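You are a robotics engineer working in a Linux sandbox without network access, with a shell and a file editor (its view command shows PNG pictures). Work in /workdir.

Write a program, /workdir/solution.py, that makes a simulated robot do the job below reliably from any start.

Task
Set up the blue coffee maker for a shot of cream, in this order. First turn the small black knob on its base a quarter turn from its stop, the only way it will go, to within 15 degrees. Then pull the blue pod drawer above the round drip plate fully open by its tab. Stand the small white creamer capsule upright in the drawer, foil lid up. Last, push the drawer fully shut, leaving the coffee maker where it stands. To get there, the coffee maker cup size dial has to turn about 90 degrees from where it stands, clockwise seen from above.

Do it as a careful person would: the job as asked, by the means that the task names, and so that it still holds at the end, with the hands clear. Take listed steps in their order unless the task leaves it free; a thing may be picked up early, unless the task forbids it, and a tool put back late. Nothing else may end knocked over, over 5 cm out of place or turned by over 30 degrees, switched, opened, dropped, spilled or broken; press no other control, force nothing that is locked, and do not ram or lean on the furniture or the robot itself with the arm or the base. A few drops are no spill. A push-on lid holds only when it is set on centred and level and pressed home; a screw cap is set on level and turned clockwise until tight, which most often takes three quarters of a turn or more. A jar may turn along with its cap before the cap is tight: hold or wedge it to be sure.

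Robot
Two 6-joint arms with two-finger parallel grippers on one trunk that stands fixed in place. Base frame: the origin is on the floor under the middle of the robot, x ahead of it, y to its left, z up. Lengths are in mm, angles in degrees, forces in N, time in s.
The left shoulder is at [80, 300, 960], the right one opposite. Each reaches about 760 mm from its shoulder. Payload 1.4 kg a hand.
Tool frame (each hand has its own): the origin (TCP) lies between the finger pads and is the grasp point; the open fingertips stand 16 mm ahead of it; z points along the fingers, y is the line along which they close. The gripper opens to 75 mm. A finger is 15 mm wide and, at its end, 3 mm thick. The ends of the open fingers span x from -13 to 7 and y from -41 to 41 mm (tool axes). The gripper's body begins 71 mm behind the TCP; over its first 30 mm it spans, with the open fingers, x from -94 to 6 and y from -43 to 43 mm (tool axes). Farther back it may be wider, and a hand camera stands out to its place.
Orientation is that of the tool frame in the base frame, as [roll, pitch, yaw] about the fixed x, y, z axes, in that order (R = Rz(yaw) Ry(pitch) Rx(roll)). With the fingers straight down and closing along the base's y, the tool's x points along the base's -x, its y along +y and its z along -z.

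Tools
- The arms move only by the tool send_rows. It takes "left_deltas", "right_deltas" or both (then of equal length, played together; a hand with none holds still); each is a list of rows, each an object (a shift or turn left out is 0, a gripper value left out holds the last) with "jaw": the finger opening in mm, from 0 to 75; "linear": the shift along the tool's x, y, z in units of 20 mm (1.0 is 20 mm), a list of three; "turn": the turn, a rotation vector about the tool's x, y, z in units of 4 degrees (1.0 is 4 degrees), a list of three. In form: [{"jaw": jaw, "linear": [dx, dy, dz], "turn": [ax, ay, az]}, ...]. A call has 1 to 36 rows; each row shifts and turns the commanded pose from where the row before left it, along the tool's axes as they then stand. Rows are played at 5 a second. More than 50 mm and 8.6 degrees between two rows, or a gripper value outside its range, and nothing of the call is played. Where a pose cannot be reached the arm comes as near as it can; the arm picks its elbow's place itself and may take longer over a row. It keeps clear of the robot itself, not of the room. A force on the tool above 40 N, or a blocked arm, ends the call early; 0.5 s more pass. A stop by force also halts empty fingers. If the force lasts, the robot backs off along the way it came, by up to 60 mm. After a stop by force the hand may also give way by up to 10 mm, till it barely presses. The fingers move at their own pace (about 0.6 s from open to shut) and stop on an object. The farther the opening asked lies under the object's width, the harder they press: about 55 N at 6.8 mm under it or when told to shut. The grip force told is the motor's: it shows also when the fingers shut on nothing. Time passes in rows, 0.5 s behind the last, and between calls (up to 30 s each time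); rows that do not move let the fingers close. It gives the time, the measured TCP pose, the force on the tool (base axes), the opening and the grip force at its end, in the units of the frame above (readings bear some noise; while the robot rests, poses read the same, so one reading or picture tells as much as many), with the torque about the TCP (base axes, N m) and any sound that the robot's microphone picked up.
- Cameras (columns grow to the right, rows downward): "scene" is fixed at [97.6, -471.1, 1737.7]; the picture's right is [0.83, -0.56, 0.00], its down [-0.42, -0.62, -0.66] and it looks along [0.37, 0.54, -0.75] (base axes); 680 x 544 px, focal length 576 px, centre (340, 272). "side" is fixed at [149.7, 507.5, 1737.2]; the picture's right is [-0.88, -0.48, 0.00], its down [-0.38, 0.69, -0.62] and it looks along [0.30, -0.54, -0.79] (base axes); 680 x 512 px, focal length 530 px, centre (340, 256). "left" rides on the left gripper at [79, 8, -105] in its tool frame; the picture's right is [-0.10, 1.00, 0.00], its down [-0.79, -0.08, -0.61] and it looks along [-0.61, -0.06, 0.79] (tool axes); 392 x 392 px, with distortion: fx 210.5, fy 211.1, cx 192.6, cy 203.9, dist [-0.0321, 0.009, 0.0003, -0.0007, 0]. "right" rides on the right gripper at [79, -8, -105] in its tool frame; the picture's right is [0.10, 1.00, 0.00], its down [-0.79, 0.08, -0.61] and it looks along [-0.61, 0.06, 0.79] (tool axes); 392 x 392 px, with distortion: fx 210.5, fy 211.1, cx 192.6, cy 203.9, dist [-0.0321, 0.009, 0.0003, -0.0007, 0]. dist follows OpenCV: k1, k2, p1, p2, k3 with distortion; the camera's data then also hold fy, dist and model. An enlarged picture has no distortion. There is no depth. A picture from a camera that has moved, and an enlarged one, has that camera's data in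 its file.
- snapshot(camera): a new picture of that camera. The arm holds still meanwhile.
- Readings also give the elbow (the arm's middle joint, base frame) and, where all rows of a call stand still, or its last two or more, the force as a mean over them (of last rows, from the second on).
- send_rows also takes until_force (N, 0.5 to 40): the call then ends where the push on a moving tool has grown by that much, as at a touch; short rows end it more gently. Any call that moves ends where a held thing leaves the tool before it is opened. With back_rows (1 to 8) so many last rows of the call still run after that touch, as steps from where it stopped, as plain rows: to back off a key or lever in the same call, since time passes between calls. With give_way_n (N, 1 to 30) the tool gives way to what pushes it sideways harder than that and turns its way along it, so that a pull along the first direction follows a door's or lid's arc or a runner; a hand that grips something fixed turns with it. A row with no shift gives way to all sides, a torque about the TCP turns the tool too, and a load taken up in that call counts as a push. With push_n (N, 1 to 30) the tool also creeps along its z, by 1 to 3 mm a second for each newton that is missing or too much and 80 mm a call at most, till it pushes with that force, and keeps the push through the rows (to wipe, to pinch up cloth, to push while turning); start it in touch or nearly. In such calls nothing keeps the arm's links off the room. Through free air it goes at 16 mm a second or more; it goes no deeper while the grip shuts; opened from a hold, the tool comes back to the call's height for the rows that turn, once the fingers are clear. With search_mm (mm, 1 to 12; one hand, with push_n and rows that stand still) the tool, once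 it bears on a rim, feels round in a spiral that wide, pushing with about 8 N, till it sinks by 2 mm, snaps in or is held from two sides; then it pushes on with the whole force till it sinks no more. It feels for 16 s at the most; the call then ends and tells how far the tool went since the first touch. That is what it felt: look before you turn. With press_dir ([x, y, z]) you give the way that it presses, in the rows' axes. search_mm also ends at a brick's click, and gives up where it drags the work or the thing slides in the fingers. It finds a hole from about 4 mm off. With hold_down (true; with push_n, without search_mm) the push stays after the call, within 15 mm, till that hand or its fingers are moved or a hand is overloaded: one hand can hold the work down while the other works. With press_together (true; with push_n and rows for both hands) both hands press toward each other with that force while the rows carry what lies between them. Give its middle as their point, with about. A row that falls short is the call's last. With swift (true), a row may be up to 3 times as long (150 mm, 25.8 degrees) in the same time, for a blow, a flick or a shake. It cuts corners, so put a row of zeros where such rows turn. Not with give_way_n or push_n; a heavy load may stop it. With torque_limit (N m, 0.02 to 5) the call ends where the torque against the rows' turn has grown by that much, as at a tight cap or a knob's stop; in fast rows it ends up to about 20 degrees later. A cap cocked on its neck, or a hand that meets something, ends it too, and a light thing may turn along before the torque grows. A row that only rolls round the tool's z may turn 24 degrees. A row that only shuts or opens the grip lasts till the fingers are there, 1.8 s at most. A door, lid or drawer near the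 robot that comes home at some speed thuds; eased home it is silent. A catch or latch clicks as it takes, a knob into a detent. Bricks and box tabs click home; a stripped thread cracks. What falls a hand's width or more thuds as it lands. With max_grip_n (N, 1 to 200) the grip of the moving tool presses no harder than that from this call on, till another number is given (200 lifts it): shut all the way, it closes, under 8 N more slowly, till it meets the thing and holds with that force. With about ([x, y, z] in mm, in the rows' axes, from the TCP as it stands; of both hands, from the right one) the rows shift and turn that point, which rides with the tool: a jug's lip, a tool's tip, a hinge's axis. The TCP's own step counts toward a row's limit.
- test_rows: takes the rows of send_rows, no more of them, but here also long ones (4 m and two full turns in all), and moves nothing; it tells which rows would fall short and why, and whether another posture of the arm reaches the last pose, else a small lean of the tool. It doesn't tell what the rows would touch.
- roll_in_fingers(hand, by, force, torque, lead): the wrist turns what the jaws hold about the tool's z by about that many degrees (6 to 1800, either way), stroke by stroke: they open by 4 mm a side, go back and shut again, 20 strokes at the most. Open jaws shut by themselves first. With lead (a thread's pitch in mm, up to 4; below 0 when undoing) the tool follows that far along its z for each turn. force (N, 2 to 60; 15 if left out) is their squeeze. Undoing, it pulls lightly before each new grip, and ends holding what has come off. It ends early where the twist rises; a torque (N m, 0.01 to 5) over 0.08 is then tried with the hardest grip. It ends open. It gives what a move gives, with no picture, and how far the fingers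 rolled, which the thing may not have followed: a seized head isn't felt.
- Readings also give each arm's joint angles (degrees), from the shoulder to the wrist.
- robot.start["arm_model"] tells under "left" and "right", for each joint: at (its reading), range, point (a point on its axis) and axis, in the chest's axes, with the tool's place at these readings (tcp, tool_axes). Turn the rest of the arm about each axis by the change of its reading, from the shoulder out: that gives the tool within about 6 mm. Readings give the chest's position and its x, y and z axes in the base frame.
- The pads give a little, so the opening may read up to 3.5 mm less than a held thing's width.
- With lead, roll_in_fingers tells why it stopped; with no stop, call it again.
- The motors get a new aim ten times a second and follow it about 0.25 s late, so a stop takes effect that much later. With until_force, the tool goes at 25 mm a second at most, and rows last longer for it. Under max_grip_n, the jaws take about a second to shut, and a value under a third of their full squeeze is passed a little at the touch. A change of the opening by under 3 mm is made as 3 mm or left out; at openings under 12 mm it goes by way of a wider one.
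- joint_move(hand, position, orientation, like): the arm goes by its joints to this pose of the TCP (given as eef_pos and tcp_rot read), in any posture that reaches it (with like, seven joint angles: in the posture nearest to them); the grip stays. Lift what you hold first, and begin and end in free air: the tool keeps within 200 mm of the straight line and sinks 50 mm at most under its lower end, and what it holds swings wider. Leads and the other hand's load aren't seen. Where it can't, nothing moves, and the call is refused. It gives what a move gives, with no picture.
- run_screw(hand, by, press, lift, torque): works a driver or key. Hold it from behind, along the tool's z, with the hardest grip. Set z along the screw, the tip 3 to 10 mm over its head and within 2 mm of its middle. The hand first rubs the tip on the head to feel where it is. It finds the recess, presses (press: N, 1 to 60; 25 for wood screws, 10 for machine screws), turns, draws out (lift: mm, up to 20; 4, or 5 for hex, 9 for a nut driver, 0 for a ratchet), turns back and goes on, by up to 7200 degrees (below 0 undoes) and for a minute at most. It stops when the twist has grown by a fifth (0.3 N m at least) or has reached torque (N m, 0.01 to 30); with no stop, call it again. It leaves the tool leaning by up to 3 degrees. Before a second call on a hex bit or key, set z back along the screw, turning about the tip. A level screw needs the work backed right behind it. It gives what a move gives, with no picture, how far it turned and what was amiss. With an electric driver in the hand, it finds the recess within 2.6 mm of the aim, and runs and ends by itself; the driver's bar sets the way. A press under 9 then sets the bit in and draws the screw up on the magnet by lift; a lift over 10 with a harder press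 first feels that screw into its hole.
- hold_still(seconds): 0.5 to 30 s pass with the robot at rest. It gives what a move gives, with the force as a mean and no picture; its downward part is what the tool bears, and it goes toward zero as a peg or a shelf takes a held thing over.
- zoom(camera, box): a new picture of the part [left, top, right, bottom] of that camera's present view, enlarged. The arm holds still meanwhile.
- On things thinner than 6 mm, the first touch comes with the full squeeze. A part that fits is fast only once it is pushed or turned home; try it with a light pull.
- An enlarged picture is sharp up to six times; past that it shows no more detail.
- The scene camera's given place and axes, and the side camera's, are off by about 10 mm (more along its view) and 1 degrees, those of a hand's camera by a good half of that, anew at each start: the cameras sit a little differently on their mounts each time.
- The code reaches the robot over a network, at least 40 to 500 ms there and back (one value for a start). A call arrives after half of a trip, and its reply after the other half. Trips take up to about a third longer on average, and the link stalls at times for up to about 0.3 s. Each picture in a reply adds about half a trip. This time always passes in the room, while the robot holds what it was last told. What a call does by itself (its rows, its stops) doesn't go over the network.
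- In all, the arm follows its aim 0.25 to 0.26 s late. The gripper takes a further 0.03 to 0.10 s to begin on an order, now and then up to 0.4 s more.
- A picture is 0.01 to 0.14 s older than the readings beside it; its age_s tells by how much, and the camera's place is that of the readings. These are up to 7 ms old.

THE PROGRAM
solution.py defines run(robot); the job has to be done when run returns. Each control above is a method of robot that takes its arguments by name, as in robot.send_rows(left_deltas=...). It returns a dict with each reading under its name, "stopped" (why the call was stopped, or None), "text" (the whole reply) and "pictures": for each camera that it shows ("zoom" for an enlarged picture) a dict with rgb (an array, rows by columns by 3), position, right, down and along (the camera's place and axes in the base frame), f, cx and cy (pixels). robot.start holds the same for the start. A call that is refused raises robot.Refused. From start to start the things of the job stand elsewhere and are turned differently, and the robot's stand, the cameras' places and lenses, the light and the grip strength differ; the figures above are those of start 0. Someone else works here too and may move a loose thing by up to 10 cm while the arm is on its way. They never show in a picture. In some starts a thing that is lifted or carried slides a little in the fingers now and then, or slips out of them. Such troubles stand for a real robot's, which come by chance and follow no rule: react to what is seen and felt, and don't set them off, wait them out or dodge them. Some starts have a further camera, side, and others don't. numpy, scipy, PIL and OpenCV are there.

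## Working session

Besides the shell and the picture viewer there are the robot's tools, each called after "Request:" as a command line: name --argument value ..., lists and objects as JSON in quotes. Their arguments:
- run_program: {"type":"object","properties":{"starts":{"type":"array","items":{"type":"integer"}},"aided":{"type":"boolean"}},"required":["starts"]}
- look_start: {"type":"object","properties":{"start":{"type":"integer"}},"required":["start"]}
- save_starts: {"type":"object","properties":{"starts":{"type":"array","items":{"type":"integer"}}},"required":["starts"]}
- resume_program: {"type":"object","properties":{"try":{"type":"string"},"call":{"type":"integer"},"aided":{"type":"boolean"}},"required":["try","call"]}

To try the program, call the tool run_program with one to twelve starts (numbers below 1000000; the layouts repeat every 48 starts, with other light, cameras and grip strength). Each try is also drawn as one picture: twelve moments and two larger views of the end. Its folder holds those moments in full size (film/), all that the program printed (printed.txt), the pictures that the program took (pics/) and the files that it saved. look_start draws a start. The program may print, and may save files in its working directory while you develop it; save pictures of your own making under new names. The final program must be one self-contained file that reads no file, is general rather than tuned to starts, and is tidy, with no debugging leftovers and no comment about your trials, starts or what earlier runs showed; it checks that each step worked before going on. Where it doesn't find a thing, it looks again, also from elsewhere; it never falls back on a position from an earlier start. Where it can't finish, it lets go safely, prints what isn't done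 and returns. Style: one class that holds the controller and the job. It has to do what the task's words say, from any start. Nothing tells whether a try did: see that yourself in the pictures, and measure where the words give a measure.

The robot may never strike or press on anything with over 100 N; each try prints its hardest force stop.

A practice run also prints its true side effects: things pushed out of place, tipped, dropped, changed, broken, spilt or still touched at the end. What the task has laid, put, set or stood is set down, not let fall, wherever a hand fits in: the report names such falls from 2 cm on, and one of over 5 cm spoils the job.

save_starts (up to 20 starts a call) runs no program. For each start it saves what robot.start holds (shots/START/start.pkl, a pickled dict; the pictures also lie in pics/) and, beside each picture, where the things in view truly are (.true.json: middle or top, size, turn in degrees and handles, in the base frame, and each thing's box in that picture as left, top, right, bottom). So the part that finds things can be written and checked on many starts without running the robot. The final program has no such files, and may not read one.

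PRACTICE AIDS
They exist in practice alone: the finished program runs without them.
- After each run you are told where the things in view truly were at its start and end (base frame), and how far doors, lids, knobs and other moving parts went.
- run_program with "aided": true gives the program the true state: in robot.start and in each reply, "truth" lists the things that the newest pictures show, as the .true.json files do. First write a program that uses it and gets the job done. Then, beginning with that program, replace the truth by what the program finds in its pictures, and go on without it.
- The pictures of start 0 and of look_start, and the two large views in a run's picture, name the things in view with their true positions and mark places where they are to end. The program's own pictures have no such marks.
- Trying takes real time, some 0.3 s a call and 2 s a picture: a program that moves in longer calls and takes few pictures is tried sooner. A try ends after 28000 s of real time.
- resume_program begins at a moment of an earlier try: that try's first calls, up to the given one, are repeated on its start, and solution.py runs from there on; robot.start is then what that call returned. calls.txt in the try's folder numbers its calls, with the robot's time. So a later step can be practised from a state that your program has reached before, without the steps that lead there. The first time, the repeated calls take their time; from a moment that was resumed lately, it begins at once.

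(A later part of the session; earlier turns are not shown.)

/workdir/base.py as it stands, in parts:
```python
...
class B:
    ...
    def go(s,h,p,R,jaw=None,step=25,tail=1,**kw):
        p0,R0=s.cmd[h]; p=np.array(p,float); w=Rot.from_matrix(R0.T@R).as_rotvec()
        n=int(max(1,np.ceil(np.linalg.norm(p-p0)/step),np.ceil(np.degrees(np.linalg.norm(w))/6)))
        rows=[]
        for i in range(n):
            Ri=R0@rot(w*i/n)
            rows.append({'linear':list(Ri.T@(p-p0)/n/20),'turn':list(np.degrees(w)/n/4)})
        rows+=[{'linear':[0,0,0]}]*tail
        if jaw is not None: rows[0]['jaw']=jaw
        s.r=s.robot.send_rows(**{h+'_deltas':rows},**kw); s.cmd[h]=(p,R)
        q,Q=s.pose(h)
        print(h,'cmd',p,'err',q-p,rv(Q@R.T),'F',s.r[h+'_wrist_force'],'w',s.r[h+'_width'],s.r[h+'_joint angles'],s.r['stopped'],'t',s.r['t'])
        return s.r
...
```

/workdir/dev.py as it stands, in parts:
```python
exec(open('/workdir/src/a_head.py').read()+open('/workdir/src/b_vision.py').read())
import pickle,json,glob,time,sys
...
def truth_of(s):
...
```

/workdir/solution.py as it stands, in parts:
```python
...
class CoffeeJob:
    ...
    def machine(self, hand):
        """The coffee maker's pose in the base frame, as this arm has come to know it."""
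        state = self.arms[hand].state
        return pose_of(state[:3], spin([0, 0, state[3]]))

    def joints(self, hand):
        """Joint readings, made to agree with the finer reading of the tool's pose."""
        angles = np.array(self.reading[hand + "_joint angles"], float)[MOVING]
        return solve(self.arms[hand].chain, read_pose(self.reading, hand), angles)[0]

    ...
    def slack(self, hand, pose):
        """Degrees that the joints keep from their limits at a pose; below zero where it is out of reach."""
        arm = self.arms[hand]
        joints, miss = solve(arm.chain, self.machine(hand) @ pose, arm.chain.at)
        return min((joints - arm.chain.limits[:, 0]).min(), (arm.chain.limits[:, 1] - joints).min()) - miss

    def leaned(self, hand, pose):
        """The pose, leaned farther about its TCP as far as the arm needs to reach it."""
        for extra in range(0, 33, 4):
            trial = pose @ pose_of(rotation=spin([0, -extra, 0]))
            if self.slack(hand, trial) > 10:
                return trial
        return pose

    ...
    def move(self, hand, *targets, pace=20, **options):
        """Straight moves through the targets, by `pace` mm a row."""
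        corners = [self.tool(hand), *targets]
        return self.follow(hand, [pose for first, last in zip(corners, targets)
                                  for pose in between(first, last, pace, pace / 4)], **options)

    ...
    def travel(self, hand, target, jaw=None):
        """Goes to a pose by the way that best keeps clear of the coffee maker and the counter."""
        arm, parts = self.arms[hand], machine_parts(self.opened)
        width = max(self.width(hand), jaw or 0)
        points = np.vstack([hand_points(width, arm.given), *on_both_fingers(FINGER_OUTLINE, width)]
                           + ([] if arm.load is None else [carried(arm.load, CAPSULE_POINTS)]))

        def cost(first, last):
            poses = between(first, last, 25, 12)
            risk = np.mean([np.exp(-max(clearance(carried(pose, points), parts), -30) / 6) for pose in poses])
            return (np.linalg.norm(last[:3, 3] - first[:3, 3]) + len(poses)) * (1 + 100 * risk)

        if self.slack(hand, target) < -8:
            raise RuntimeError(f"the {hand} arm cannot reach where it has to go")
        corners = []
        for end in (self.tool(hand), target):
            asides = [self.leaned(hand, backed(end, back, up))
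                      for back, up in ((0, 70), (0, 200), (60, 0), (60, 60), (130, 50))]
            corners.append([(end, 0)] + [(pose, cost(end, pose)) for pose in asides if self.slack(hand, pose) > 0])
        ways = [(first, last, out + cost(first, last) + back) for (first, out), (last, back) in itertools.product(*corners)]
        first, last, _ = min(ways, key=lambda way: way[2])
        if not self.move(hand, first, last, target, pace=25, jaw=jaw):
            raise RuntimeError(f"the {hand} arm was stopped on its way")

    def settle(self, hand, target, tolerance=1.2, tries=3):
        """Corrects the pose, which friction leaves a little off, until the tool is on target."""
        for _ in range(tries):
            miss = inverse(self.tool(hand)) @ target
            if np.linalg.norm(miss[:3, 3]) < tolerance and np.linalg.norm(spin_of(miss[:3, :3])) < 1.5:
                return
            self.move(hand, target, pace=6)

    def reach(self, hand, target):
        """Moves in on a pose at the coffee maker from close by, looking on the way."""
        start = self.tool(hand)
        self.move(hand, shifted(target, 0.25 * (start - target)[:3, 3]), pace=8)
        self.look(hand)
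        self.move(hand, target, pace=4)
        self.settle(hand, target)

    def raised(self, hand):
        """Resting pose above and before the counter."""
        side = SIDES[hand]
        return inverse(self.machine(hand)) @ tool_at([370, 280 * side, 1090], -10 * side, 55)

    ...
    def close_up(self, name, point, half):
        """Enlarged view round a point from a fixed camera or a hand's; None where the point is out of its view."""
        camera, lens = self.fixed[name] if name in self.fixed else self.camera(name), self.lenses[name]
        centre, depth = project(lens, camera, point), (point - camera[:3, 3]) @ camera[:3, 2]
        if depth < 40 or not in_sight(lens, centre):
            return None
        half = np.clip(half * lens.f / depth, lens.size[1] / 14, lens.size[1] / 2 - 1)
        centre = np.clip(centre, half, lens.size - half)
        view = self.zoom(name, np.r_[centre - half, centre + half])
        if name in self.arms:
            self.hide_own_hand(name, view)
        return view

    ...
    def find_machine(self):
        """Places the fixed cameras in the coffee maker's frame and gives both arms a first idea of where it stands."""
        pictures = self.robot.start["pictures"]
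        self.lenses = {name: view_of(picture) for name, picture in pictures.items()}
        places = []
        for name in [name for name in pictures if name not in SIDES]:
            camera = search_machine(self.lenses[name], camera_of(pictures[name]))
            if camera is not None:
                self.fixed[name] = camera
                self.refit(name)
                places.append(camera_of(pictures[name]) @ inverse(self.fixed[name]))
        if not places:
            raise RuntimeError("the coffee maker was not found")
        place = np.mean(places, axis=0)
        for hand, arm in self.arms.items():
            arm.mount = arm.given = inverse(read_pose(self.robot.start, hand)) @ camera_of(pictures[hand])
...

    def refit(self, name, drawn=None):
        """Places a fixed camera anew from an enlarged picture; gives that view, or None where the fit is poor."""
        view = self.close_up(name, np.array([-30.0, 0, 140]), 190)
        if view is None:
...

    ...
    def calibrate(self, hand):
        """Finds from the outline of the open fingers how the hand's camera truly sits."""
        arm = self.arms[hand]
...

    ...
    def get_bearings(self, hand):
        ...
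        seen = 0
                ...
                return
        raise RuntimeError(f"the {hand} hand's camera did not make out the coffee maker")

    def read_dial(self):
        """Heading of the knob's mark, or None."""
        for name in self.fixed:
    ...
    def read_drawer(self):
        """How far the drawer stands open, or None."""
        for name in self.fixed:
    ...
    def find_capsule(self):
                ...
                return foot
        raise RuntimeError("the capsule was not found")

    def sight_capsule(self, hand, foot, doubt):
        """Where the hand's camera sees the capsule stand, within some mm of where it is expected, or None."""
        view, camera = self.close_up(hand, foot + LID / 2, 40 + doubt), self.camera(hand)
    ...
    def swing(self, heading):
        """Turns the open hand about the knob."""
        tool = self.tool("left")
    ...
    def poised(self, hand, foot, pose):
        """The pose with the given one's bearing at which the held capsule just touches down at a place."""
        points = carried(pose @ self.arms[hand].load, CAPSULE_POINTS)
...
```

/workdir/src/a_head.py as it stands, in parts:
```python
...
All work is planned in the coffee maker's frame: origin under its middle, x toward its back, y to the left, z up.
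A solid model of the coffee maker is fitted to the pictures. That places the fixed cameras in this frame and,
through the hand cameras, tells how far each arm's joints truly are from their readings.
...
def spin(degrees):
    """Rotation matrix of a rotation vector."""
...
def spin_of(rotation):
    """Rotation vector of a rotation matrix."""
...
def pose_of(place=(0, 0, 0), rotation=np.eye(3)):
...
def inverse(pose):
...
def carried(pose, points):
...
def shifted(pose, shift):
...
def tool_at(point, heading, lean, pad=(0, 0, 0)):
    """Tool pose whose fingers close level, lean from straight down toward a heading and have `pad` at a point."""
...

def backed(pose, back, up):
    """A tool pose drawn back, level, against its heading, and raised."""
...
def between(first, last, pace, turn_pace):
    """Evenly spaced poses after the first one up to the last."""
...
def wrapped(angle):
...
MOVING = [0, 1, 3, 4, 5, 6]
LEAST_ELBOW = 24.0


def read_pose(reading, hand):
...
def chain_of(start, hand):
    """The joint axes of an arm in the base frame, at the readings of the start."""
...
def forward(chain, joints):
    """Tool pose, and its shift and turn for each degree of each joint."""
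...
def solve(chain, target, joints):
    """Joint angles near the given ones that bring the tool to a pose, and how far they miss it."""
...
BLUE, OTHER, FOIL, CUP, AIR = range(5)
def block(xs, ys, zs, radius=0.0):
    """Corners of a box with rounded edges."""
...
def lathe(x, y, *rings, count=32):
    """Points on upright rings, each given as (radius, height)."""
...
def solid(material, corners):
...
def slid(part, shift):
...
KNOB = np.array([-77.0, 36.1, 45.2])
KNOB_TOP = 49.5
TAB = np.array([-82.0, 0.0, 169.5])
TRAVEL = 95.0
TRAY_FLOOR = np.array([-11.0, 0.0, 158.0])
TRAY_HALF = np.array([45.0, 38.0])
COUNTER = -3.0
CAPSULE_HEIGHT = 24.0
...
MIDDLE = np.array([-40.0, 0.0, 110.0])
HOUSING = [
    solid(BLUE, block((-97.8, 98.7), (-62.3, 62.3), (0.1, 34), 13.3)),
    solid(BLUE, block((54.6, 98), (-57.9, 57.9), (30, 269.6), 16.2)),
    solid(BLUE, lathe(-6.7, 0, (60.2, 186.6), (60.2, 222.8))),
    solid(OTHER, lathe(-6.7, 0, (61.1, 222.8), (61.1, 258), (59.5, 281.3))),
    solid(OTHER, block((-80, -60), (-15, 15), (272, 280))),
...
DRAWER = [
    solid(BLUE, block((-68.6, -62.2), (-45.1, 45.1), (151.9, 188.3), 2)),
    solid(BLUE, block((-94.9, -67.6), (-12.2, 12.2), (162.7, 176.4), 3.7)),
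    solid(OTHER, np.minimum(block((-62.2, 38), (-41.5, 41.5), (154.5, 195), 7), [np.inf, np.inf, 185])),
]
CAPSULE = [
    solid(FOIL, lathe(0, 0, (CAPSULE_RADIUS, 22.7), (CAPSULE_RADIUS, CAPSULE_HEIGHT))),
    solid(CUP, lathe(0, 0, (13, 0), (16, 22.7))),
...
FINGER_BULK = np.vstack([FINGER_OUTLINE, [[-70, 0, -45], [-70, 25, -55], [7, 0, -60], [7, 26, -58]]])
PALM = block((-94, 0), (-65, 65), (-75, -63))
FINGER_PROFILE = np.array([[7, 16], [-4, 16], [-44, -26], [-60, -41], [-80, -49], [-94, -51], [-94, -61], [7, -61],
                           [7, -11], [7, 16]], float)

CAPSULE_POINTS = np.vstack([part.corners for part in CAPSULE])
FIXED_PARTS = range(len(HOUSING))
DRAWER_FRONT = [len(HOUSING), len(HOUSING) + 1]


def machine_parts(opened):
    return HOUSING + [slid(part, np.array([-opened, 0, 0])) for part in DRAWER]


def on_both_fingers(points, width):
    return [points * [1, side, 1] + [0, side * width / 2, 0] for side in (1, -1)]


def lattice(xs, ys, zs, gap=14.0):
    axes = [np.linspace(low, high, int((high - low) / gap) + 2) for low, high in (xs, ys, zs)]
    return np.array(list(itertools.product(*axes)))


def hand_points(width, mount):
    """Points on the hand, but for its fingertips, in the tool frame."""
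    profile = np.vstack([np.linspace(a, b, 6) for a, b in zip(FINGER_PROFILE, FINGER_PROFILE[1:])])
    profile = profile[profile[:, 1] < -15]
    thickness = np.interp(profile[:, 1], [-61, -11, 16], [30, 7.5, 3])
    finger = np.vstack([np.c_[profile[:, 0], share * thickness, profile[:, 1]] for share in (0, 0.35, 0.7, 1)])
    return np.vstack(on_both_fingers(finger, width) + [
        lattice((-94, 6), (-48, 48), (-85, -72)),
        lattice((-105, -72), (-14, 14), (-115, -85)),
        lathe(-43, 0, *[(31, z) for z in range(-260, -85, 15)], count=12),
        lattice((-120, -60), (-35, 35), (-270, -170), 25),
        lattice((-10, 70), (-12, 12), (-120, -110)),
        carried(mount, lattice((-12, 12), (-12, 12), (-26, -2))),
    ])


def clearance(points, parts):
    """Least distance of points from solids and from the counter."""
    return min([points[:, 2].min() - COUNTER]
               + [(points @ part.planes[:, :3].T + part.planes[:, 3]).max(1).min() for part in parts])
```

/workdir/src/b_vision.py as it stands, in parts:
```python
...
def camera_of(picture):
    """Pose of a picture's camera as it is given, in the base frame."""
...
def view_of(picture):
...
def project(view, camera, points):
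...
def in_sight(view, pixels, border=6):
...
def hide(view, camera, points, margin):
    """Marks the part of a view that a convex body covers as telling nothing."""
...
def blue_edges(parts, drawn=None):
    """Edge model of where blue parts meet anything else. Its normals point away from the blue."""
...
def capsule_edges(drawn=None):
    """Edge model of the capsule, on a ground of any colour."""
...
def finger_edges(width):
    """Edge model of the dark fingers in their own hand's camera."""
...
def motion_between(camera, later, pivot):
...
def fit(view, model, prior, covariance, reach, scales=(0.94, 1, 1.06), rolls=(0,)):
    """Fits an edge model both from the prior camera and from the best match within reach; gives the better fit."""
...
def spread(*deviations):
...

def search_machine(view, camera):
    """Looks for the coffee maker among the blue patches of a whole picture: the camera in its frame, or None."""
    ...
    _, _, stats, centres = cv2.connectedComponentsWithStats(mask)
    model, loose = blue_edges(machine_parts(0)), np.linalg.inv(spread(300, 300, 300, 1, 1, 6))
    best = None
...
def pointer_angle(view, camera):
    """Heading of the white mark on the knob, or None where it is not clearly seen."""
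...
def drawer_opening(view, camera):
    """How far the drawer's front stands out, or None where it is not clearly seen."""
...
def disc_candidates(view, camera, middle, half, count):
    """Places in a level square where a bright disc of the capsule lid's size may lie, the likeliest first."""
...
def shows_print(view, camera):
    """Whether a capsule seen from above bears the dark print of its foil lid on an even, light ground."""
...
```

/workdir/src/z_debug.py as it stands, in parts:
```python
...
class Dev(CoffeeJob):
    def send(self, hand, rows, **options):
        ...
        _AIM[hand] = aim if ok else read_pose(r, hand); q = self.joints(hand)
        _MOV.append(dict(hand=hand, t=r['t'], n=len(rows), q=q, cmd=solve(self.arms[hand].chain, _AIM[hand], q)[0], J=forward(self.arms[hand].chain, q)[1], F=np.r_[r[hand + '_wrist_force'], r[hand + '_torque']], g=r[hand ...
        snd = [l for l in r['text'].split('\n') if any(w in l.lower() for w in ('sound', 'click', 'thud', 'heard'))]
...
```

```bash
cd /workdir; cp -r src src_v1; python3 - <<'E'
import re
s=open('src/a_head.py').read()
a=s.index("CAPSULE_POINTS = np.vstack"); 
s=s[:a]+'''CAPSULE_POINTS = np.vstack([part.corners for part in CAPSULE])
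FIXED_PARTS = range(len(HOUSING))
DRAWER_FRONT = [len(HOUSING), len(HOUSING) + 1]


def machine_parts(opened, drawer=DRAWER):
    return HOUSING + [slid(part, np.array([-opened, 0, 0])) for part in drawer]


def on_both_fingers(points, width):
    return [points * [1, side, 1] + [0, side * width / 2, 0] for side in (1, -1)]


def lattice(xs, ys, zs, gap=14.0):
    axes = [np.linspace(low, high, int((high - low) / gap) + 2) for low, high in (xs, ys, zs)]
    return np.array(list(itertools.product(*axes)))


def hand_points(width, mount):
    """Points on the fingers, the gripper, the wrist and the camera, in the tool frame."""
    profile = np.vstack([np.linspace(a, b, int(np.linalg.norm(b - a) / 5) + 1, endpoint=False)
                         for a, b in zip(FINGER_PROFILE, np.roll(FINGER_PROFILE, -1, 0))])
    thickness = np.interp(profile[:, 1], [-61, -11, 16], [30, 7.5, 3])
    finger = np.vstack([np.c_[profile[:, 0], share * thickness, profile[:, 1]] for share in (0, 0.5, 1)])
    return np.vstack(on_both_fingers(finger, width) + [
        lattice((-94, 6), (-48, 48), (-85, -72)),
        lattice((-105, -72), (-14, 14), (-115, -85)),
        lathe(-43, 0, *[(31, z) for z in range(-260, -85, 15)], count=12),
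        lattice((-120, -60), (-35, 35), (-270, -170), 25),
        lattice((-10, 70), (-12, 12), (-120, -110)),
        carried(mount, lattice((-12, 12), (-12, 12), (-26, -2))),
    ])


def clearance(points, parts):
    """Distance of each point from the nearest solid or the counter, up to 60 mm."""
    least = np.minimum(points[:, 2] - COUNTER, 60)
    for part in parts:
        near = ((points > part.corners.min(0) - 60) & (points < part.corners.max(0) + 60)).all(1)
        least[near] = np.minimum(least[near], (points[near] @ part.planes[:, :3].T + part.planes[:, 3]).max(1))
    return least

'''
s=s.replace('''FINGER_PROFILE = np.array([[7, 16], [-4, 16], [-44, -26], [-60, -41], [-80, -49], [-94, -51], [-94, -61], [7, -61],
                           [7, -11], [7, 16]], float)''','''FINGER_PROFILE = np.array([[7, 16], [-4, 16], [-44, -26], [-60, -41], [-80, -49], [-94, -51], [-94, -61], [7, -61]])''')
s=s.replace('''CAPSULE = [
''','''HOLLOW_DRAWER = DRAWER[:2] + [solid(OTHER, block(*spans)) for spans in (
    ((-62.2, 38), (-41.5, 41.5), (154.5, 158)), ((34, 38), (-41.5, 41.5), (154.5, 185)),
    ((-62.2, 38), (38, 41.5), (154.5, 185)), ((-62.2, 38), (-41.5, -38), (154.5, 185)))]
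CAPSULE = [
''')
s=s.replace("TAB = np.array([-82.0, 0.0, 169.5])","TAB = np.array([-85.0, 0.0, 169.5])\nDRAWER_FACE = np.array([-68.6, 0.0, 170.0])").replace("TRAY_HALF = np.array([45.0, 38.0])\n","")
s=s.replace("LEAST_ELBOW = 24.0\n","LEAST_ELBOW = 24.0\nFRICTION = np.array([0.17, 0.65, 0.45, 0.35, 0.35, 0.25])\n")
open('src/a_head.py','w').write(s)

s=open('src/b_vision.py').read()
s=s.replace("def search_machine(view, camera):","def search_machine(view, camera, opened):").replace("blue_edges(machine_parts(0)), np","blue_edges(machine_parts(opened)), np")
open('src/b_vision.py','w').write(s)
E
cat > src/c_job.py <<'E'

# ---------------------------------------------------------------- the job

SIDES = {"left": 1, "right": -1}
WIDE = 75.0
PICK_WIDTH = 58.0
KNOB_PAD = (2.5, 0, 8)
TAB_PAD = (0, 0, 9)
FINGERTIP = (1.5, 0, 16)
CAPSULE_PAD = (1.5, 0, 9)
FLANGE = np.array([0, 0, CAPSULE_HEIGHT - 0.7])
LID = np.array([0, 0, CAPSULE_HEIGHT])
HANDOVERS = [np.array([x, y, COUNTER]) for x, y in ((-120, -135), (-140, -135), (-140, -120), (-140, -105))]
AMPLE = 20.0
VANTAGES = {"left": [((-220, 90, 175), -25, 62), ((-195, 25, 150), -8, 60), ((-185, 75, 115), -35, 55),
                     ((-210, 0, 200), 0, 72)],
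            "right": [((-235, -190, 160), 35, 60), ((-165, -180, 115), 40, 52), ((-250, -130, 110), 20, 58),
                      ((-200, -240, 140), 50, 60)]}


class CoffeeJob:
    """Controller of both arms and the steps of the job. What cannot be done raises RuntimeError."""

    def __init__(self, robot):
        start = robot.start
        self.robot, self.reading = robot, start
        self.lenses = {name: view_of(picture) for name, picture in start["pictures"].items()}
        self.arms = {}
        for hand in SIDES:
            chain, mount = chain_of(start, hand), inverse(read_pose(start, hand)) @ camera_of(start["pictures"][hand])
            self.arms[hand] = SimpleNamespace(
                chain=chain, aim=read_pose(start, hand), given=mount, mount=mount, calibrated=False, up=False,
                state=np.array([0, 0, 0, 0, 0, 1, -1, 2, 0, 0.0]), looked_from=chain.at, oriented=False,
                covariance=spread(18, 18, 14, 1.5, 1.5, 1.5, 1.5, 2.5, 2.5, 2.5), load=None, source=None)
        self.fixed = {}
        self.dial_stop = None
        self.turned = 0.0
        self.opened = 0.0
        self.urge = 0.0
        self.foot = None

    # ------------------------------------------------------------ where the arms are

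    def machine(self, hand):
        """The coffee maker's pose in the base frame, as this arm has come to know it."""
        state = self.arms[hand].state
        return pose_of(state[:3], spin([0, 0, state[3]]))

    def joints(self, hand):
        """Joint readings, made to agree with the finer reading of the tool's pose."""
        angles = np.array(self.reading[hand + "_joint angles"], float)[MOVING]
        return solve(self.arms[hand].chain, read_pose(self.reading, hand), angles)[0]

    def tool(self, hand):
        arm = self.arms[hand]
        return inverse(self.machine(hand)) @ forward(arm.chain, self.joints(hand) + arm.state[4:])[0]

    def camera(self, name):
        return self.fixed[name] if name in self.fixed else self.tool(name) @ self.arms[name].mount

    def width(self, hand):
        return self.reading[hand + "_width"]

    # ------------------------------------------------------------ planning

    def slack(self, hand, pose):
        """Degrees that the joints keep from their limits at a pose; below zero where it is out of reach."""
        arm = self.arms[hand]
        joints, miss = solve(arm.chain, self.machine(hand) @ pose, arm.chain.at)
        joints = joints - arm.state[4:]
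        return min((joints - arm.chain.limits[:, 0]).min(), (arm.chain.limits[:, 1] - joints).min()) - miss

    def leaned(self, hand, pose):
        """The pose, leaned farther about its TCP as far as the arm needs to reach it."""
        for extra in range(0, 37, 3):
            trial = pose @ pose_of(rotation=spin([0, -extra, 0]))
            if self.slack(hand, trial) > 8:
                return trial
        return pose

    def room(self, hand, poses, width, opened, load=None):
        """Clearance of the hand from the coffee maker and the counter at each pose; AMPLE or more is plenty."""
        points, parts = hand_points(width, self.arms[hand].given), machine_parts(opened, HOLLOW_DRAWER)
        if load is not None:
            points = np.vstack([points, carried(load, CAPSULE_POINTS)])
        plenty = np.interp(np.linalg.norm(points, axis=1), [25, 120], [6, 16])
        return np.array([AMPLE * (clearance(carried(pose, points), parts) / plenty).min() for pose in poses])

    def easiest(self, hand, poses, width, opened, around=((0, 0),)):
        """Of some poses the first that is well within reach and clear of things, or else the best one.

        Gives it with its merit. Clearance also counts for the pose drawn back and up by the pairs of `around`.
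        """
        best = SimpleNamespace(pose=poses[0], merit=-np.inf)
        for pose in poses:
            merit = self.slack(hand, pose)
            if merit > best.merit:
                merit = min(merit, *self.room(hand, [backed(pose, *step) for step in around], width, opened))
            if merit > best.merit:
                best = SimpleNamespace(pose=pose, merit=merit)
            if merit >= AMPLE:
                break
        return best

    def plan_pick(self, hand, foot, opened):
        outward = foot - carried(inverse(self.machine(hand)), self.arms[hand].chain.points[1])
        heading = np.degrees(np.arctan2(outward[1], outward[0]))
        poses = [tool_at(foot + FLANGE, heading + turn, lean, CAPSULE_PAD)
                 for lean in (52, 54, 48, 56, 58) for turn in (0, 10, -10, 20, -20, 35, -35)]
        return self.easiest(hand, poses, PICK_WIDTH, opened, ((0, 0), (0, 20), (20, 12), (55, 25), (90, 35)))

    def plan_place(self, hand):
        floor = TRAY_FLOOR - [TRAVEL, 0, 0]
        poses = [tool_at(floor + FLANGE + [0, 0, 0.2 * (lean - 55)], -SIDES[hand] * heading, lean, CAPSULE_PAD)
                 for lean in range(58, 80, 3) for heading in (4, 12, 20, 28)]
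        return self.easiest(hand, poses, 46, TRAVEL, ((0, 0), (0, 25)))

    # ------------------------------------------------------------ moving

    def send(self, hand, aims, jaw=None, **options):
        """Commands poses in the base frame, one a row; tells whether the arm was not stopped."""
        arm, rows = self.arms[hand], []
        for goal in aims:
            for aim in between(arm.aim, goal, 45, 8):
                step, arm.aim = inverse(arm.aim) @ aim, aim
                rows.append({"linear": (step[:3, 3] / 20).tolist(), "turn": (spin_of(step[:3, :3]) / 4).tolist()})
        if jaw is not None:
            rows[0]["jaw"] = float(jaw)
        for first in range(0, len(rows), 36):
            self.reading = self.robot.send_rows(**{hand + "_deltas": rows[first:first + 36]}, **options)
            if self.reading["stopped"]:
                arm.aim = read_pose(self.reading, hand)
                return False
        return True

    def follow(self, hand, poses, jaw=None):
        """Takes the tool through closely spaced poses. The command leads each joint by what friction holds it back."""
        arm, machine, joints = self.arms[hand], self.machine(hand), self.joints(hand)
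        lead, aims = solve(arm.chain, arm.aim, joints)[0] - joints, []
        for pose in poses:
            goal = solve(arm.chain, machine @ pose, joints + arm.state[4:])[0] - arm.state[4:]
            lead = np.clip(lead + 5 * (goal - joints), np.clip(lead, -1.8 * FRICTION, -FRICTION),
                           np.clip(lead, FRICTION, 1.8 * FRICTION))
            joints = goal
            aims.append(forward(arm.chain, joints + lead)[0])
        if not self.send(hand, aims, jaw):
            raise RuntimeError(f"the {hand} arm was stopped: {self.reading['stopped']}")

    def move(self, hand, *targets, pace=20, jaw=None):
        """Straight moves through the targets, by `pace` mm a row."""
        corners = [self.tool(hand), *targets]
        self.follow(hand, [pose for first, last in zip(corners, targets)
                           for pose in between(first, last, pace, pace / 4)], jaw)

    def grip(self, hand, jaw, force=200):
        """Lets the arm go slack where it is and moves the fingers; gives their opening."""
        here = read_pose(self.reading, hand)
        if jaw > self.width(hand):
            self.send(hand, [here])
        self.send(hand, [here] * 4, jaw, max_grip_n=force)
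        return self.width(hand)

    def travel(self, hand, target, jaw=None):
        """Goes to a pose by the way that best keeps clear of the coffee maker and the counter."""
        arm, width = self.arms[hand], max(self.width(hand), jaw or 0)

        def cost(first, last):
            poses = between(first, last, 18, 10)
            room = self.room(hand, poses, width, self.opened, arm.load)
            length = np.linalg.norm(last[:3, 3] - first[:3, 3]) + len(poses)
            return length * (1 + 100 * np.exp(-np.maximum(room, -40) / 7).mean()) + 1e5 * (room.min() < -8)

        if self.slack(hand, target) < -8:
            raise RuntimeError(f"the {hand} arm cannot reach where it has to go")
        corners = []
        for end in (self.tool(hand), target):
            asides = [self.leaned(hand, backed(end, back, up))
                      for back, up in ((0, 40), (0, 200), (60, 0), (50, 60), (130, 20))]
            corners.append([(end, 0)] + [(pose, cost(end, pose)) for pose in asides if self.slack(hand, pose) > 0])
        total, first, last = min(((out + cost(first, last) + back, first, last)
                                  for (first, out), (last, back) in itertools.product(*corners)), key=lambda way: way[0])
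        if total > 1e5:
            raise RuntimeError(f"the {hand} arm finds no clear way")
        self.move(hand, first, last, target, pace=25 if arm.load is None else 15, jaw=jaw)

    def settle(self, hand, target, tolerance=1.5, tries=2):
        """Corrects the pose, which friction leaves a little off, until the tool is on target."""
        for _ in range(tries):
            miss = inverse(self.tool(hand)) @ target
            if np.linalg.norm(miss[:3, 3]) < tolerance and np.linalg.norm(spin_of(miss[:3, :3])) < 1.5:
                return
            self.move(hand, target, pace=6)

    def reach(self, hand, target):
        """Moves in on a pose at the coffee maker from close by, looking on the way."""
        start = self.tool(hand)
        self.move(hand, shifted(target, 0.25 * (start - target)[:3, 3]), pace=8)
        self.look(hand)
        self.move(hand, target, pace=4)
        self.settle(hand, target)

    def raised(self, hand):
        """Resting pose above and before the counter."""
        side = SIDES[hand]
        return inverse(self.machine(hand)) @ tool_at([370, 280 * side, 1090], -10 * side, 55)

    def lift_from_start(self, hand):
        if not self.arms[hand].up:
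            halfway = inverse(self.machine(hand)) @ tool_at([330, 290 * SIDES[hand], 965], 0, 25)
            self.move(hand, halfway, self.raised(hand), pace=25)
            self.arms[hand].up = True

    def rest(self, hand):
        if self.arms[hand].up and np.linalg.norm((self.tool(hand) - self.raised(hand))[:3, 3]) > 40:
            self.travel(hand, self.raised(hand))

    # ------------------------------------------------------------ seeing

    def zoom(self, name, box):
        view = view_of(self.robot.zoom(camera=name, box=[int(round(edge)) for edge in box])["pictures"]["zoom"])
        return view

    def masked(self, name, view):
        """The view with the camera's own hand and its load hidden."""
        if name in self.arms:
            arm = self.arms[name]
            bodies = on_both_fingers(FINGER_BULK, self.width(name)) + [PALM]
            for body in bodies + ([] if arm.load is None else [carried(arm.load, CAPSULE_POINTS)]):
                hide(view, arm.mount, body, view.f / 60)
        return view

    def overview(self, name):
        return self.masked(name, self.zoom(name, np.r_[0, 0, self.lenses[name].size]))

    def close_up(self, name, point, half):
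        """Enlarged view round a point from a fixed camera or a hand's; None where the point is out of its view."""
        camera, lens = self.camera(name), self.lenses[name]
        centre, depth = project(lens, camera, point), (point - camera[:3, 3]) @ camera[:3, 2]
        if depth < 40 or not in_sight(lens, centre):
            return None
        half = np.clip(half * lens.f / depth, lens.size[1] / 14, lens.size[1] / 2 - 1)
        centre = np.clip(centre, half, lens.size - half)
        return self.masked(name, self.zoom(name, np.r_[centre - half, centre + half]))

    def find_machine(self):
        """Places the fixed cameras in the coffee maker's frame and gives both arms a first idea of where it stands."""
        pictures, places = self.robot.start["pictures"], []
        for name in [name for name in pictures if name not in SIDES]:
            camera = search_machine(self.lenses[name], camera_of(pictures[name]), self.opened)
            if camera is not None:
                self.fixed[name] = camera
                self.refit(name)
                places.append(camera_of(pictures[name]) @ inverse(self.fixed[name]))
        if not places:
            raise RuntimeError("the coffee maker was not found")
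        place = np.mean(places, axis=0)
        for arm in self.arms.values():
            arm.state[:4] = np.r_[place[:3, 3], np.degrees(np.arctan2(place[1, 0], place[0, 0]))]

    def refit(self, name):
        """Places a fixed camera anew from an enlarged picture; gives that view, or None where the fit is poor."""
        view = self.close_up(name, np.array([-30.0, 0, 140]), 190)
        if view is None:
            return None
        found = fit(view, blue_edges(machine_parts(self.opened), FIXED_PARTS), self.fixed[name],
                    spread(12, 12, 8, 0.7, 0.7, 3), 30, scales=(0.98, 1, 1.02))
        if found.quality < 0.35:
            return None
        self.fixed[name] = found.camera
        return view

    def calibrate(self, hand):
        """Finds from the outline of the open fingers how the hand's camera truly sits."""
        arm = self.arms[hand]
        view = self.zoom(hand, (96, 122, 296, 322))
        found = fit(view, finger_edges(self.width(hand)), arm.given, spread(9, 9, 9, 0.5, 0.5, 0.5), 0.14 * view.f,
                    scales=(0.88, 0.94, 1, 1.06, 1.12))
        if found.quality > 0.5:
            arm.mount, arm.calibrated = found.camera, True

    def look(self, hand):
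        """Fits the coffee maker in the hand's camera and corrects the arm's model by it; tells whether it fitted."""
        arm, joints = self.arms[hand], self.joints(hand)
        drift = 0.1 + 0.02 * np.abs(joints - arm.looked_from)
        arm.covariance = arm.covariance + spread(0.7, 0.7, 0.5, 0.15, *drift)
        arm.looked_from = joints
        prior, state, slopes = self.camera(hand), arm.state, []
        for nudge in 0.1 * np.eye(len(state)):
            arm.state = state + nudge
            slopes.append(motion_between(prior, self.camera(hand), MIDDLE) / 0.1)
        arm.state, slopes = state, np.array(slopes).T
        expected = slopes @ arm.covariance @ slopes.T
        unsure = np.sqrt(np.trace(expected[:3, :3])) > 15
        found = fit(self.overview(hand), blue_edges(machine_parts(self.opened)), prior, expected, 48 if unsure else 15,
                    1.06 ** np.arange(-3, 4) if unsure else (0.97, 1, 1.03), (-5, 0, 5) if unsure else (0,))
        if found.quality < 0.35 or found.count < 40:
            return False
        gain = arm.covariance @ slopes.T @ np.linalg.inv(expected)
        for _ in range(3):
            arm.state = arm.state + gain @ motion_between(self.camera(hand), found.camera, MIDDLE)
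        left = np.linalg.inv(np.linalg.inv(expected) + found.information)
        arm.covariance = arm.covariance - gain @ (expected - left) @ gain.T
        return True

    def vantages(self, hand):
        """Takes the hand to one place after another from which its camera makes out the coffee maker."""
        self.lift_from_start(hand)
        for point, heading, lean in VANTAGES[hand]:
            self.travel(hand, tool_at(np.subtract(point, [self.opened * (abs(point[1]) < 150), 0, 0]), heading, lean), WIDE)
            if not self.arms[hand].calibrated:
                self.calibrate(hand)
            if self.arms[hand].calibrated and self.look(hand):
                yield hand

    def employ(self, hand):
        """Makes way for an arm. At its first use, its camera's mount and its joints' errors are learned."""
        self.rest("left" if hand == "right" else "right")
        if not self.arms[hand].oriented:
            if len(list(itertools.islice(self.vantages(hand), 2))) < 2:
                raise RuntimeError(f"the {hand} hand's camera did not make out the coffee maker")
            self.arms[hand].oriented = True

    def read_dial(self):
        """Heading of the knob's mark, or None."""
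        for name in self.fixed:
            view = self.close_up(name, KNOB, 40)
            angle = view and pointer_angle(view, self.fixed[name])
            if angle is not None:
                return angle
        return None

    def read_drawer(self):
        """How far the drawer stands open, or None."""
        for name in self.fixed:
            view = self.refit(name)
            opened = view and drawer_opening(view, self.fixed[name])
            if opened is not None:
                return opened
        return None

    def spot_capsule(self, name, view, middle, half):
        """Searches a level square in a camera's view for the upright capsule: where it stands, or None."""
        camera = self.camera(name)
        for lid in disc_candidates(view, camera, middle + LID, half, 4):
            close = self.close_up(name, lid, 45)
            if close is not None:
                found = fit(close, capsule_edges([0]), shifted(camera, LID - lid), spread(6, 6, 0.5, 0.2, 0.2, 0.2), 30)
                if found.quality > 0.55 and shows_print(close, found.camera):
                    return (camera @ inverse(found.camera))[:3, 3]
        return None

    def find_capsule(self):
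        for name in self.fixed:
            foot = self.spot_capsule(name, self.overview(name), np.array([-20, -60, COUNTER]), 300)
            if foot is not None:
                return foot
        raise RuntimeError("the capsule was not found")

    def sight_capsule(self, hand, foot, doubt):
        """Where the hand's camera sees the capsule stand, within some mm of where it is expected, or None."""
        view, camera = self.close_up(hand, foot + LID / 2, 40 + doubt), self.camera(hand)
        if view is None:
            return None
        found = fit(view, capsule_edges(), shifted(camera, -foot), spread(doubt, doubt, doubt / 2, 1, 1, 0.1),
                    1.5 * doubt * view.f / np.linalg.norm(foot - camera[:3, 3]), (0.92, 0.96, 1, 1.04, 1.08))
        return carried(camera @ inverse(found.camera), FLANGE) - FLANGE if found.quality > 0.5 else None

    def check_load(self, hand):
        """Makes sure that the fingers hold the capsule, and notes how it sits in them."""
        arm = self.arms[hand]
        load, arm.load = arm.load, None
        if not 24 < self.width(hand) < 42:
            raise RuntimeError(f"the {hand} hand does not hold the capsule")
        view = self.close_up(hand, carried(self.tool(hand) @ load, LID / 2), 45)
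        found = fit(view, capsule_edges(), inverse(load) @ arm.mount, spread(3, 3, 3, 6, 6, 6), 30)
        arm.load = arm.mount @ inverse(found.camera) if found.quality > 0.5 else load

    # ------------------------------------------------------------ the dial

    def stroke(self, degrees):
        """Takes the knob, turns it clockwise by some degrees and lets go."""
        hand = "left"
        self.reach(hand, tool_at(KNOB, -28 + degrees / 2, 65, KNOB_PAD))
        if not 15 < self.grip(hand, 0, 20) < 24:
            raise RuntimeError("the fingers missed the knob")
        start, pivot = self.tool(hand), pose_of(KNOB)
        self.follow(hand, [pivot @ pose_of(rotation=spin([0, 0, -angle])) @ inverse(pivot) @ start
                           for angle in np.linspace(0, degrees + np.sign(degrees), 12)[1:]])
        self.turned -= spin_of(self.tool(hand)[:3, :3] @ start[:3, :3].T)[2]
        self.grip(hand, 32)

    def swing(self, heading):
        """Turns the open hand about the knob."""
        tool = self.tool("left")
        now = np.degrees(np.arctan2(tool[1, 1], tool[0, 1])) - 90
        self.follow("left", [tool_at(KNOB, angle, 65, KNOB_PAD) for angle in np.linspace(now, heading, 8)[1:]])

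    def dial_is_set(self):
        angle = self.read_dial()
        if angle is not None:
            if self.dial_stop is None:
                self.dial_stop = angle + self.turned
            self.turned = wrapped(self.dial_stop - angle)
        return abs(self.turned - 90) < 7

    def turn_dial(self):
        hand, near = "left", backed(tool_at(KNOB, -15, 65, KNOB_PAD), 45, 25)
        self.employ(hand)
        self.travel(hand, near, 32)
        self.look(hand)
        for count in range(int(np.ceil(abs(90 - self.turned) / 33)), 0, -1):
            self.stroke(np.clip((90 - self.turned) / count, -35, 35))
            self.swing(-15)
        self.move(hand, near, pace=10)

    # ------------------------------------------------------------ the drawer

    def drawer_is_at(self, goal, tolerance):
        opened = self.read_drawer()
        if opened is not None:
            self.opened = np.clip(opened, 0, TRAVEL)
        return abs(self.opened - goal) < tolerance

    def slide(self, hand, way, distance):
        """Moves the tool along the drawer's runner, gently at the end, until it has gone so far or can go no farther."""
        start, command, gone, stalls = self.tool(hand), 0.0, 0.0, 0
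        while gone < distance and stalls < 2 + self.urge and command < distance + 45:
            left = distance - gone
            step = left - 12 if left > 25 else max(left - 2, 2.5)
            self.follow(hand, between(*(shifted(start, [way * x, 0, 0]) for x in (command, command + step)), 4, 1))
            command, before, gone = command + step, gone, way * (self.tool(hand) - start)[0, 3]
            stalls += left < 6 and gone - before < 0.3 * step
            if way > 0 and left < 25 and "click" in self.reading["text"]:
                break
        self.urge += 1
        return gone

    def face_drawer(self, hand, pose):
        """Looks at the coffee maker from behind a pose at the drawer, and comes to a stand-off before that pose."""
        self.employ(hand)
        self.travel(hand, self.leaned(hand, tool_at(TAB - [self.opened + 75, -10, 5], -8, 62)), 44)
        self.look(hand)
        self.move(hand, backed(pose, 42, 0), pace=12)
        self.settle(hand, backed(pose, 42, 0), 3, 1)

    def open_drawer(self):
        hand = "left"
        poses = [tool_at(TAB, heading, lean, TAB_PAD) for lean in (72, 76, 80, 85, 90) for heading in (-4, -10)]
        grasp = shifted(self.easiest(hand, poses, 44, 0).pose, [-self.opened, 0, 0])
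        self.face_drawer(hand, grasp)
        self.reach(hand, grasp)
        if not 20 < self.grip(hand, 0, 25) < 30:
            raise RuntimeError("the fingers missed the drawer's tab")
        self.opened = min(self.opened + self.slide(hand, -1, TRAVEL - self.opened + 1 + self.urge), TRAVEL)
        self.grip(hand, 44)
        self.move(hand, backed(self.tool(hand), 45, 0), pace=10)

    def shut_drawer(self):
        """Pushes on the drawer's front with a finger on either side of the tab."""
        hand = "left"
        touch = tool_at(DRAWER_FACE - [self.opened, 0, 0], 0, 86, FINGERTIP)
        self.face_drawer(hand, touch)
        self.move(hand, backed(touch, 6, 0), pace=6)
        self.settle(hand, backed(touch, 6, 0), 2.5, 1)
        self.slide(hand, 1, DRAWER_FACE[0] - carried(self.tool(hand), FINGERTIP)[0] + 3 + 2 * self.urge)
        self.opened = np.clip(DRAWER_FACE[0] - carried(self.tool(hand), FINGERTIP)[0], 0, TRAVEL)
        self.move(hand, backed(self.tool(hand), 50, 0), pace=10)

    # ------------------------------------------------------------ the capsule

    def pick(self, hand, foot):
        """Takes the capsule by its flange and lifts it a little."""
        self.employ(hand)
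        arm, plan = self.arms[hand], self.plan_pick(hand, foot, self.opened)
        hold = shifted(plan.pose, -foot)
        self.travel(hand, backed(plan.pose, 55, 25), PICK_WIDTH)
        self.look(hand)
        for doubt, back, up in ((14, 20, 12), (5, 6, 4), (3, 0, 0)):
            foot = self.sight_capsule(hand, foot, doubt)
            if foot is None:
                raise RuntimeError("the capsule is not where it was seen")
            self.move(hand, backed(shifted(hold, foot), back, up), pace=5)
        self.settle(hand, shifted(hold, foot), 2, 1)
        arm.source = self.tool(hand)
        self.grip(hand, 0, 10)
        arm.load = inverse(arm.source) @ pose_of(foot)
        arm.load[1, 3] = 0
        self.move(hand, shifted(self.tool(hand), [0, 0, 16]), pace=4)
        self.check_load(hand)

    def poised(self, hand, foot, pose):
        """The pose with the given one's bearing at which the held capsule just touches down at a place."""
        load = pose @ self.arms[hand].load
        return shifted(pose, foot - np.r_[load[:2, 3], carried(load, CAPSULE_POINTS)[:, 2].min()])

    def set_down(self, hand, target):
        self.move(hand, shifted(target, [0, 0, 6]), pace=4)
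        self.move(hand, target, pace=3)
        self.settle(hand, target, 2.5, 1)
        self.grip(hand, self.width(hand) + 11)
        self.arms[hand].load = None

    def ferry(self, hand, foot, place):
        """Brings the capsule, low over the counter, to another place on it."""
        self.pick(hand, foot)
        pose = self.plan_pick(hand, place, self.opened).pose
        pose = tool_at(place, heading_of(pose), lean_of(self.arms[hand].source))
        self.travel(hand, shifted(self.poised(hand, place, pose), [0, 0, 16]))
        self.look(hand)
        self.check_load(hand)
        self.set_down(hand, self.poised(hand, place, pose))
        self.move(hand, backed(self.tool(hand), 55, 20), pace=8)

    def put_in_drawer(self, hand):
        floor, pose = TRAY_FLOOR - [self.opened, 0, 0], self.plan_place(hand).pose
        self.travel(hand, self.leaned(hand, backed(self.poised(hand, floor, pose), 8, 46)))
        self.look(hand)
        self.check_load(hand)
        if not self.drawer_is_at(TRAVEL, 9):
            raise RuntimeError("the drawer is no longer open")
        above = self.leaned(hand, shifted(self.poised(hand, floor, pose), [0, 0, 20]))
        self.move(hand, above, pace=5)
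        self.look(hand)
        self.check_load(hand)
        self.set_down(hand, self.poised(hand, floor, pose))
        self.move(hand, self.leaned(hand, backed(self.tool(hand), 10, 42)), pace=6)

    def loader(self, foot):
        """The hand that can best take the capsule from a place into the open drawer, and the merit of that."""
        merits = {hand: min(self.plan_pick(hand, foot, TRAVEL).merit, 2 * self.plan_place(hand).merit) for hand in SIDES}
        return max(merits.items(), key=lambda item: min(item[1], AMPLE))

    def plan_ferry(self, foot):
        """The hand that is to bring the capsule nearer and the place, or None where that would not help."""
        best, enough = None, self.loader(foot)[1] + 6
        if enough > AMPLE:
            return None
        picks = {hand: self.plan_pick(hand, foot, self.opened).merit for hand in SIDES}
        hand = max(picks, key=picks.get)
        for place in HANDOVERS:
            merit = min(self.loader(place)[1], self.plan_pick(hand, place, self.opened).merit)
            if merit > enough and np.linalg.norm(place - foot) > 12:
                best, enough = (hand, place), merit + 3
        return best

    def capsule_is_at_hand(self):
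        self.foot = self.find_capsule()
        return self.plan_ferry(self.foot) is None

    def fetch_capsule(self):
        hand, place = self.plan_ferry(self.foot)
        self.ferry(hand, self.foot, place)

    def capsule_is_in_drawer(self):
        floor = TRAY_FLOOR - [self.opened, 0, 0]
        for name in self.fixed:
            view = self.close_up(name, floor, 110)
            if view is not None and self.spot_capsule(name, view, floor, 33) is not None:
                return True
        return False

    def load_capsule(self):
        if not self.drawer_is_at(TRAVEL, 8):
            self.open_drawer()
        elif not self.capsule_is_at_hand():
            self.fetch_capsule()
        else:
            hand = self.loader(self.foot)[0]
            self.pick(hand, self.foot)
            self.put_in_drawer(hand)

    # ------------------------------------------------------------ the whole

    def let_go(self, hand):
        """Frees a hand wherever it is. A capsule that it still holds is first set down where it came from."""
        arm = self.arms[hand]
        if arm.load is not None and self.width(hand) > 24:
            self.travel(hand, shifted(arm.source, [0, 0, 16]))
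            self.set_down(hand, arm.source)
        arm.load = None
        if self.reading[hand + "_gripper_force"] > 3:
            self.grip(hand, self.width(hand) + 12)
        self.move(hand, backed(self.tool(hand), 45, 15), pace=10)

    def persist(self, is_done, act, tries):
        """Acts until the pictures show that a step is done."""
        trouble, self.urge = "it did not come out right", 0
        for attempt in range(tries + 1):
            for hand in SIDES:
                self.rest(hand)
            try:
                if is_done():
                    return
                if attempt < tries:
                    act()
            except RuntimeError as error:
                trouble = error
                for hand in SIDES:
                    if self.arms[hand].up and np.linalg.norm((self.tool(hand) - self.raised(hand))[:3, 3]) > 40:
                        self.let_go(hand)
        raise RuntimeError(trouble)

    def run(self):
        self.find_machine()
        self.persist(self.dial_is_set, self.turn_dial, 4)
        self.persist(self.capsule_is_at_hand, self.fetch_capsule, 5)
        self.persist(lambda: self.drawer_is_at(TRAVEL, 4), self.open_drawer, 4)
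        self.persist(self.capsule_is_in_drawer, self.load_capsule, 8)
        self.persist(lambda: self.drawer_is_at(0, 1.5), self.shut_drawer, 4)


def run(robot):
    CoffeeJob(robot).run()
E
python3 - <<'E'
s=open('/workdir/src/a_head.py').read()
s=s.replace('''def backed(pose''','''def heading_of(pose):
    return np.degrees(np.arctan2(-pose[0, 1], pose[1, 1]))


def lean_of(pose):
    return np.degrees(np.arccos(-pose[2, 2]))


def backed(pose''')
open('/workdir/src/a_head.py','w').write(s)
E
cat > sim.py <<'E'
# offline stand-in for the planner
import os; os.environ['OMP_NUM_THREADS']='1'; os.environ['OPENBLAS_NUM_THREADS']='1'
exec(open('/workdir/dev.py').read()+open('/workdir/src/c_job.py').read())
def hl(T): return '%s h%.0f l%.0f' % (T[:3, 3].round(), heading_of(T), lean_of(T))
class Sim(CoffeeJob):
    def __init__(s,n,M=None):
        st=pickle.load(open(f'shots/{n}/start.pkl','rb')); super().__init__(SimpleNamespace(start=st))
        M,T=truth_of(n); s.at={}; s.w=37; s.cup=np.r_[carried(inverse(M),T['plain creamer cup']['centre'])[:2],COUNTER]; s.M=M
        for h,a in s.arms.items(): a.state=np.r_[M[:3,3],-7,0,1,-1,2,0,0]
    def setM(s,x,y):
        for a in s.arms.values(): a.state[:2]=x,y
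    def tool(s,h): return s.at[h]
    def width(s,h): return s.w
    def move(s,h,*T,**k):
        for t in T:
            P=between(s.at[h],t,8,3); c=s.room(h,P,s.w,s.opened,s.arms[h].load)
            print('   to',hl(t),'room %.0f'%min(c),'at',hl(P[np.argmin(c)]),'slack %.0f'%s.slack(h,t)); s.at[h]=t
        return True
E
cat > t21.py <<'E'
exec(open('sim.py').read())
s=Sim(26)
for x in (641,691,741):
  for y in (-46,4,54,104):
    s.setM(x,y); t=time.time(); o='%d %4d'%(x,y)
    for h in SIDES:
        p=s.plan_place(h); o+=' | %s %s m%.0f sl%.0f'%(h[0],hl(p.pose)[-9:],p.merit,s.slack(h,p.pose))
    o+=' | handover '+' '.join('%3.0f/%3.0f'%(s.plan_pick('left',p,95).merit,s.plan_pick('right',p,0).merit) for p in HANDOVERS)
    print(o,'%.1fs'%(time.time()-t))
E
python3 t21.py; nproc
```

```text
641  -46 | l ] h-4 l64 m13 sl20 | r .] h4 l61 m15 sl21 | handover  16/ 25  20/ 25  16/ 25   5/ 25 2.0s
641    4 | l ] h-4 l58 m15 sl20 | r .] h4 l67 m11 sl18 | handover  20/ 25  23/ 25  20/ 25   5/ 25 1.2s
641   54 | l ] h-4 l58 m15 sl35 | r ] h28 l64 m8 sl14 | handover  23/ 25  23/ 25  21/ 25   6/ 25 1.3s
641  104 | l ] h-4 l58 m15 sl44 | r ] h28 l70 m5 sl9 | handover  23/ 25  21/ 25  21/ 25   6/ 25 1.3s
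691  -46 | l ] h-4 l70 m9 sl16 | r .] h4 l67 m11 sl17 | handover   1/ 25   9/ 25   9/ 25   5/ 25 3.0s
691    4 | l ] h-4 l64 m13 sl16 | r ] h12 l70 m8 sl17 | handover  16/ 25  23/ 25  16/ 25   6/ 25 2.1s
691   54 | l ] h-4 l61 m15 sl23 | r ] h28 l70 m5 sl8 | handover  23/ 25  20/ 25  20/ 25   6/ 25 1.4s
691  104 | l ] h-4 l58 m15 sl25 | r ] h28 l79 m-0 sl15 | handover  21/ 25  23/ 25  21/ 25   6/ 25 1.4s
741  -46 | l ] h-4 l76 m5 sl5 | r .] h4 l73 m7 sl8 | handover -124/ 25 -24/ 25 -27/ 25   1/ 25 3.6s
741    4 | l  h-12 l70 m8 sl12 | r ] h12 l76 m4 sl6 | handover   1/ 25   9/ 25   9/ 25   5/ 25 3.2s
741   54 | l ] h-4 l67 m11 sl15 | r ] h28 l79 m-0 sl9 | handover  16/ 25  23/ 25  21/ 25   6/ 25 2.0s
741  104 | l ] h-4 l64 m13 sl18 | r ] h20 l79 m-97 sl-97 | handover  23/ 25  23/ 25  21/ 25   6/ 25 1.5s
2
```

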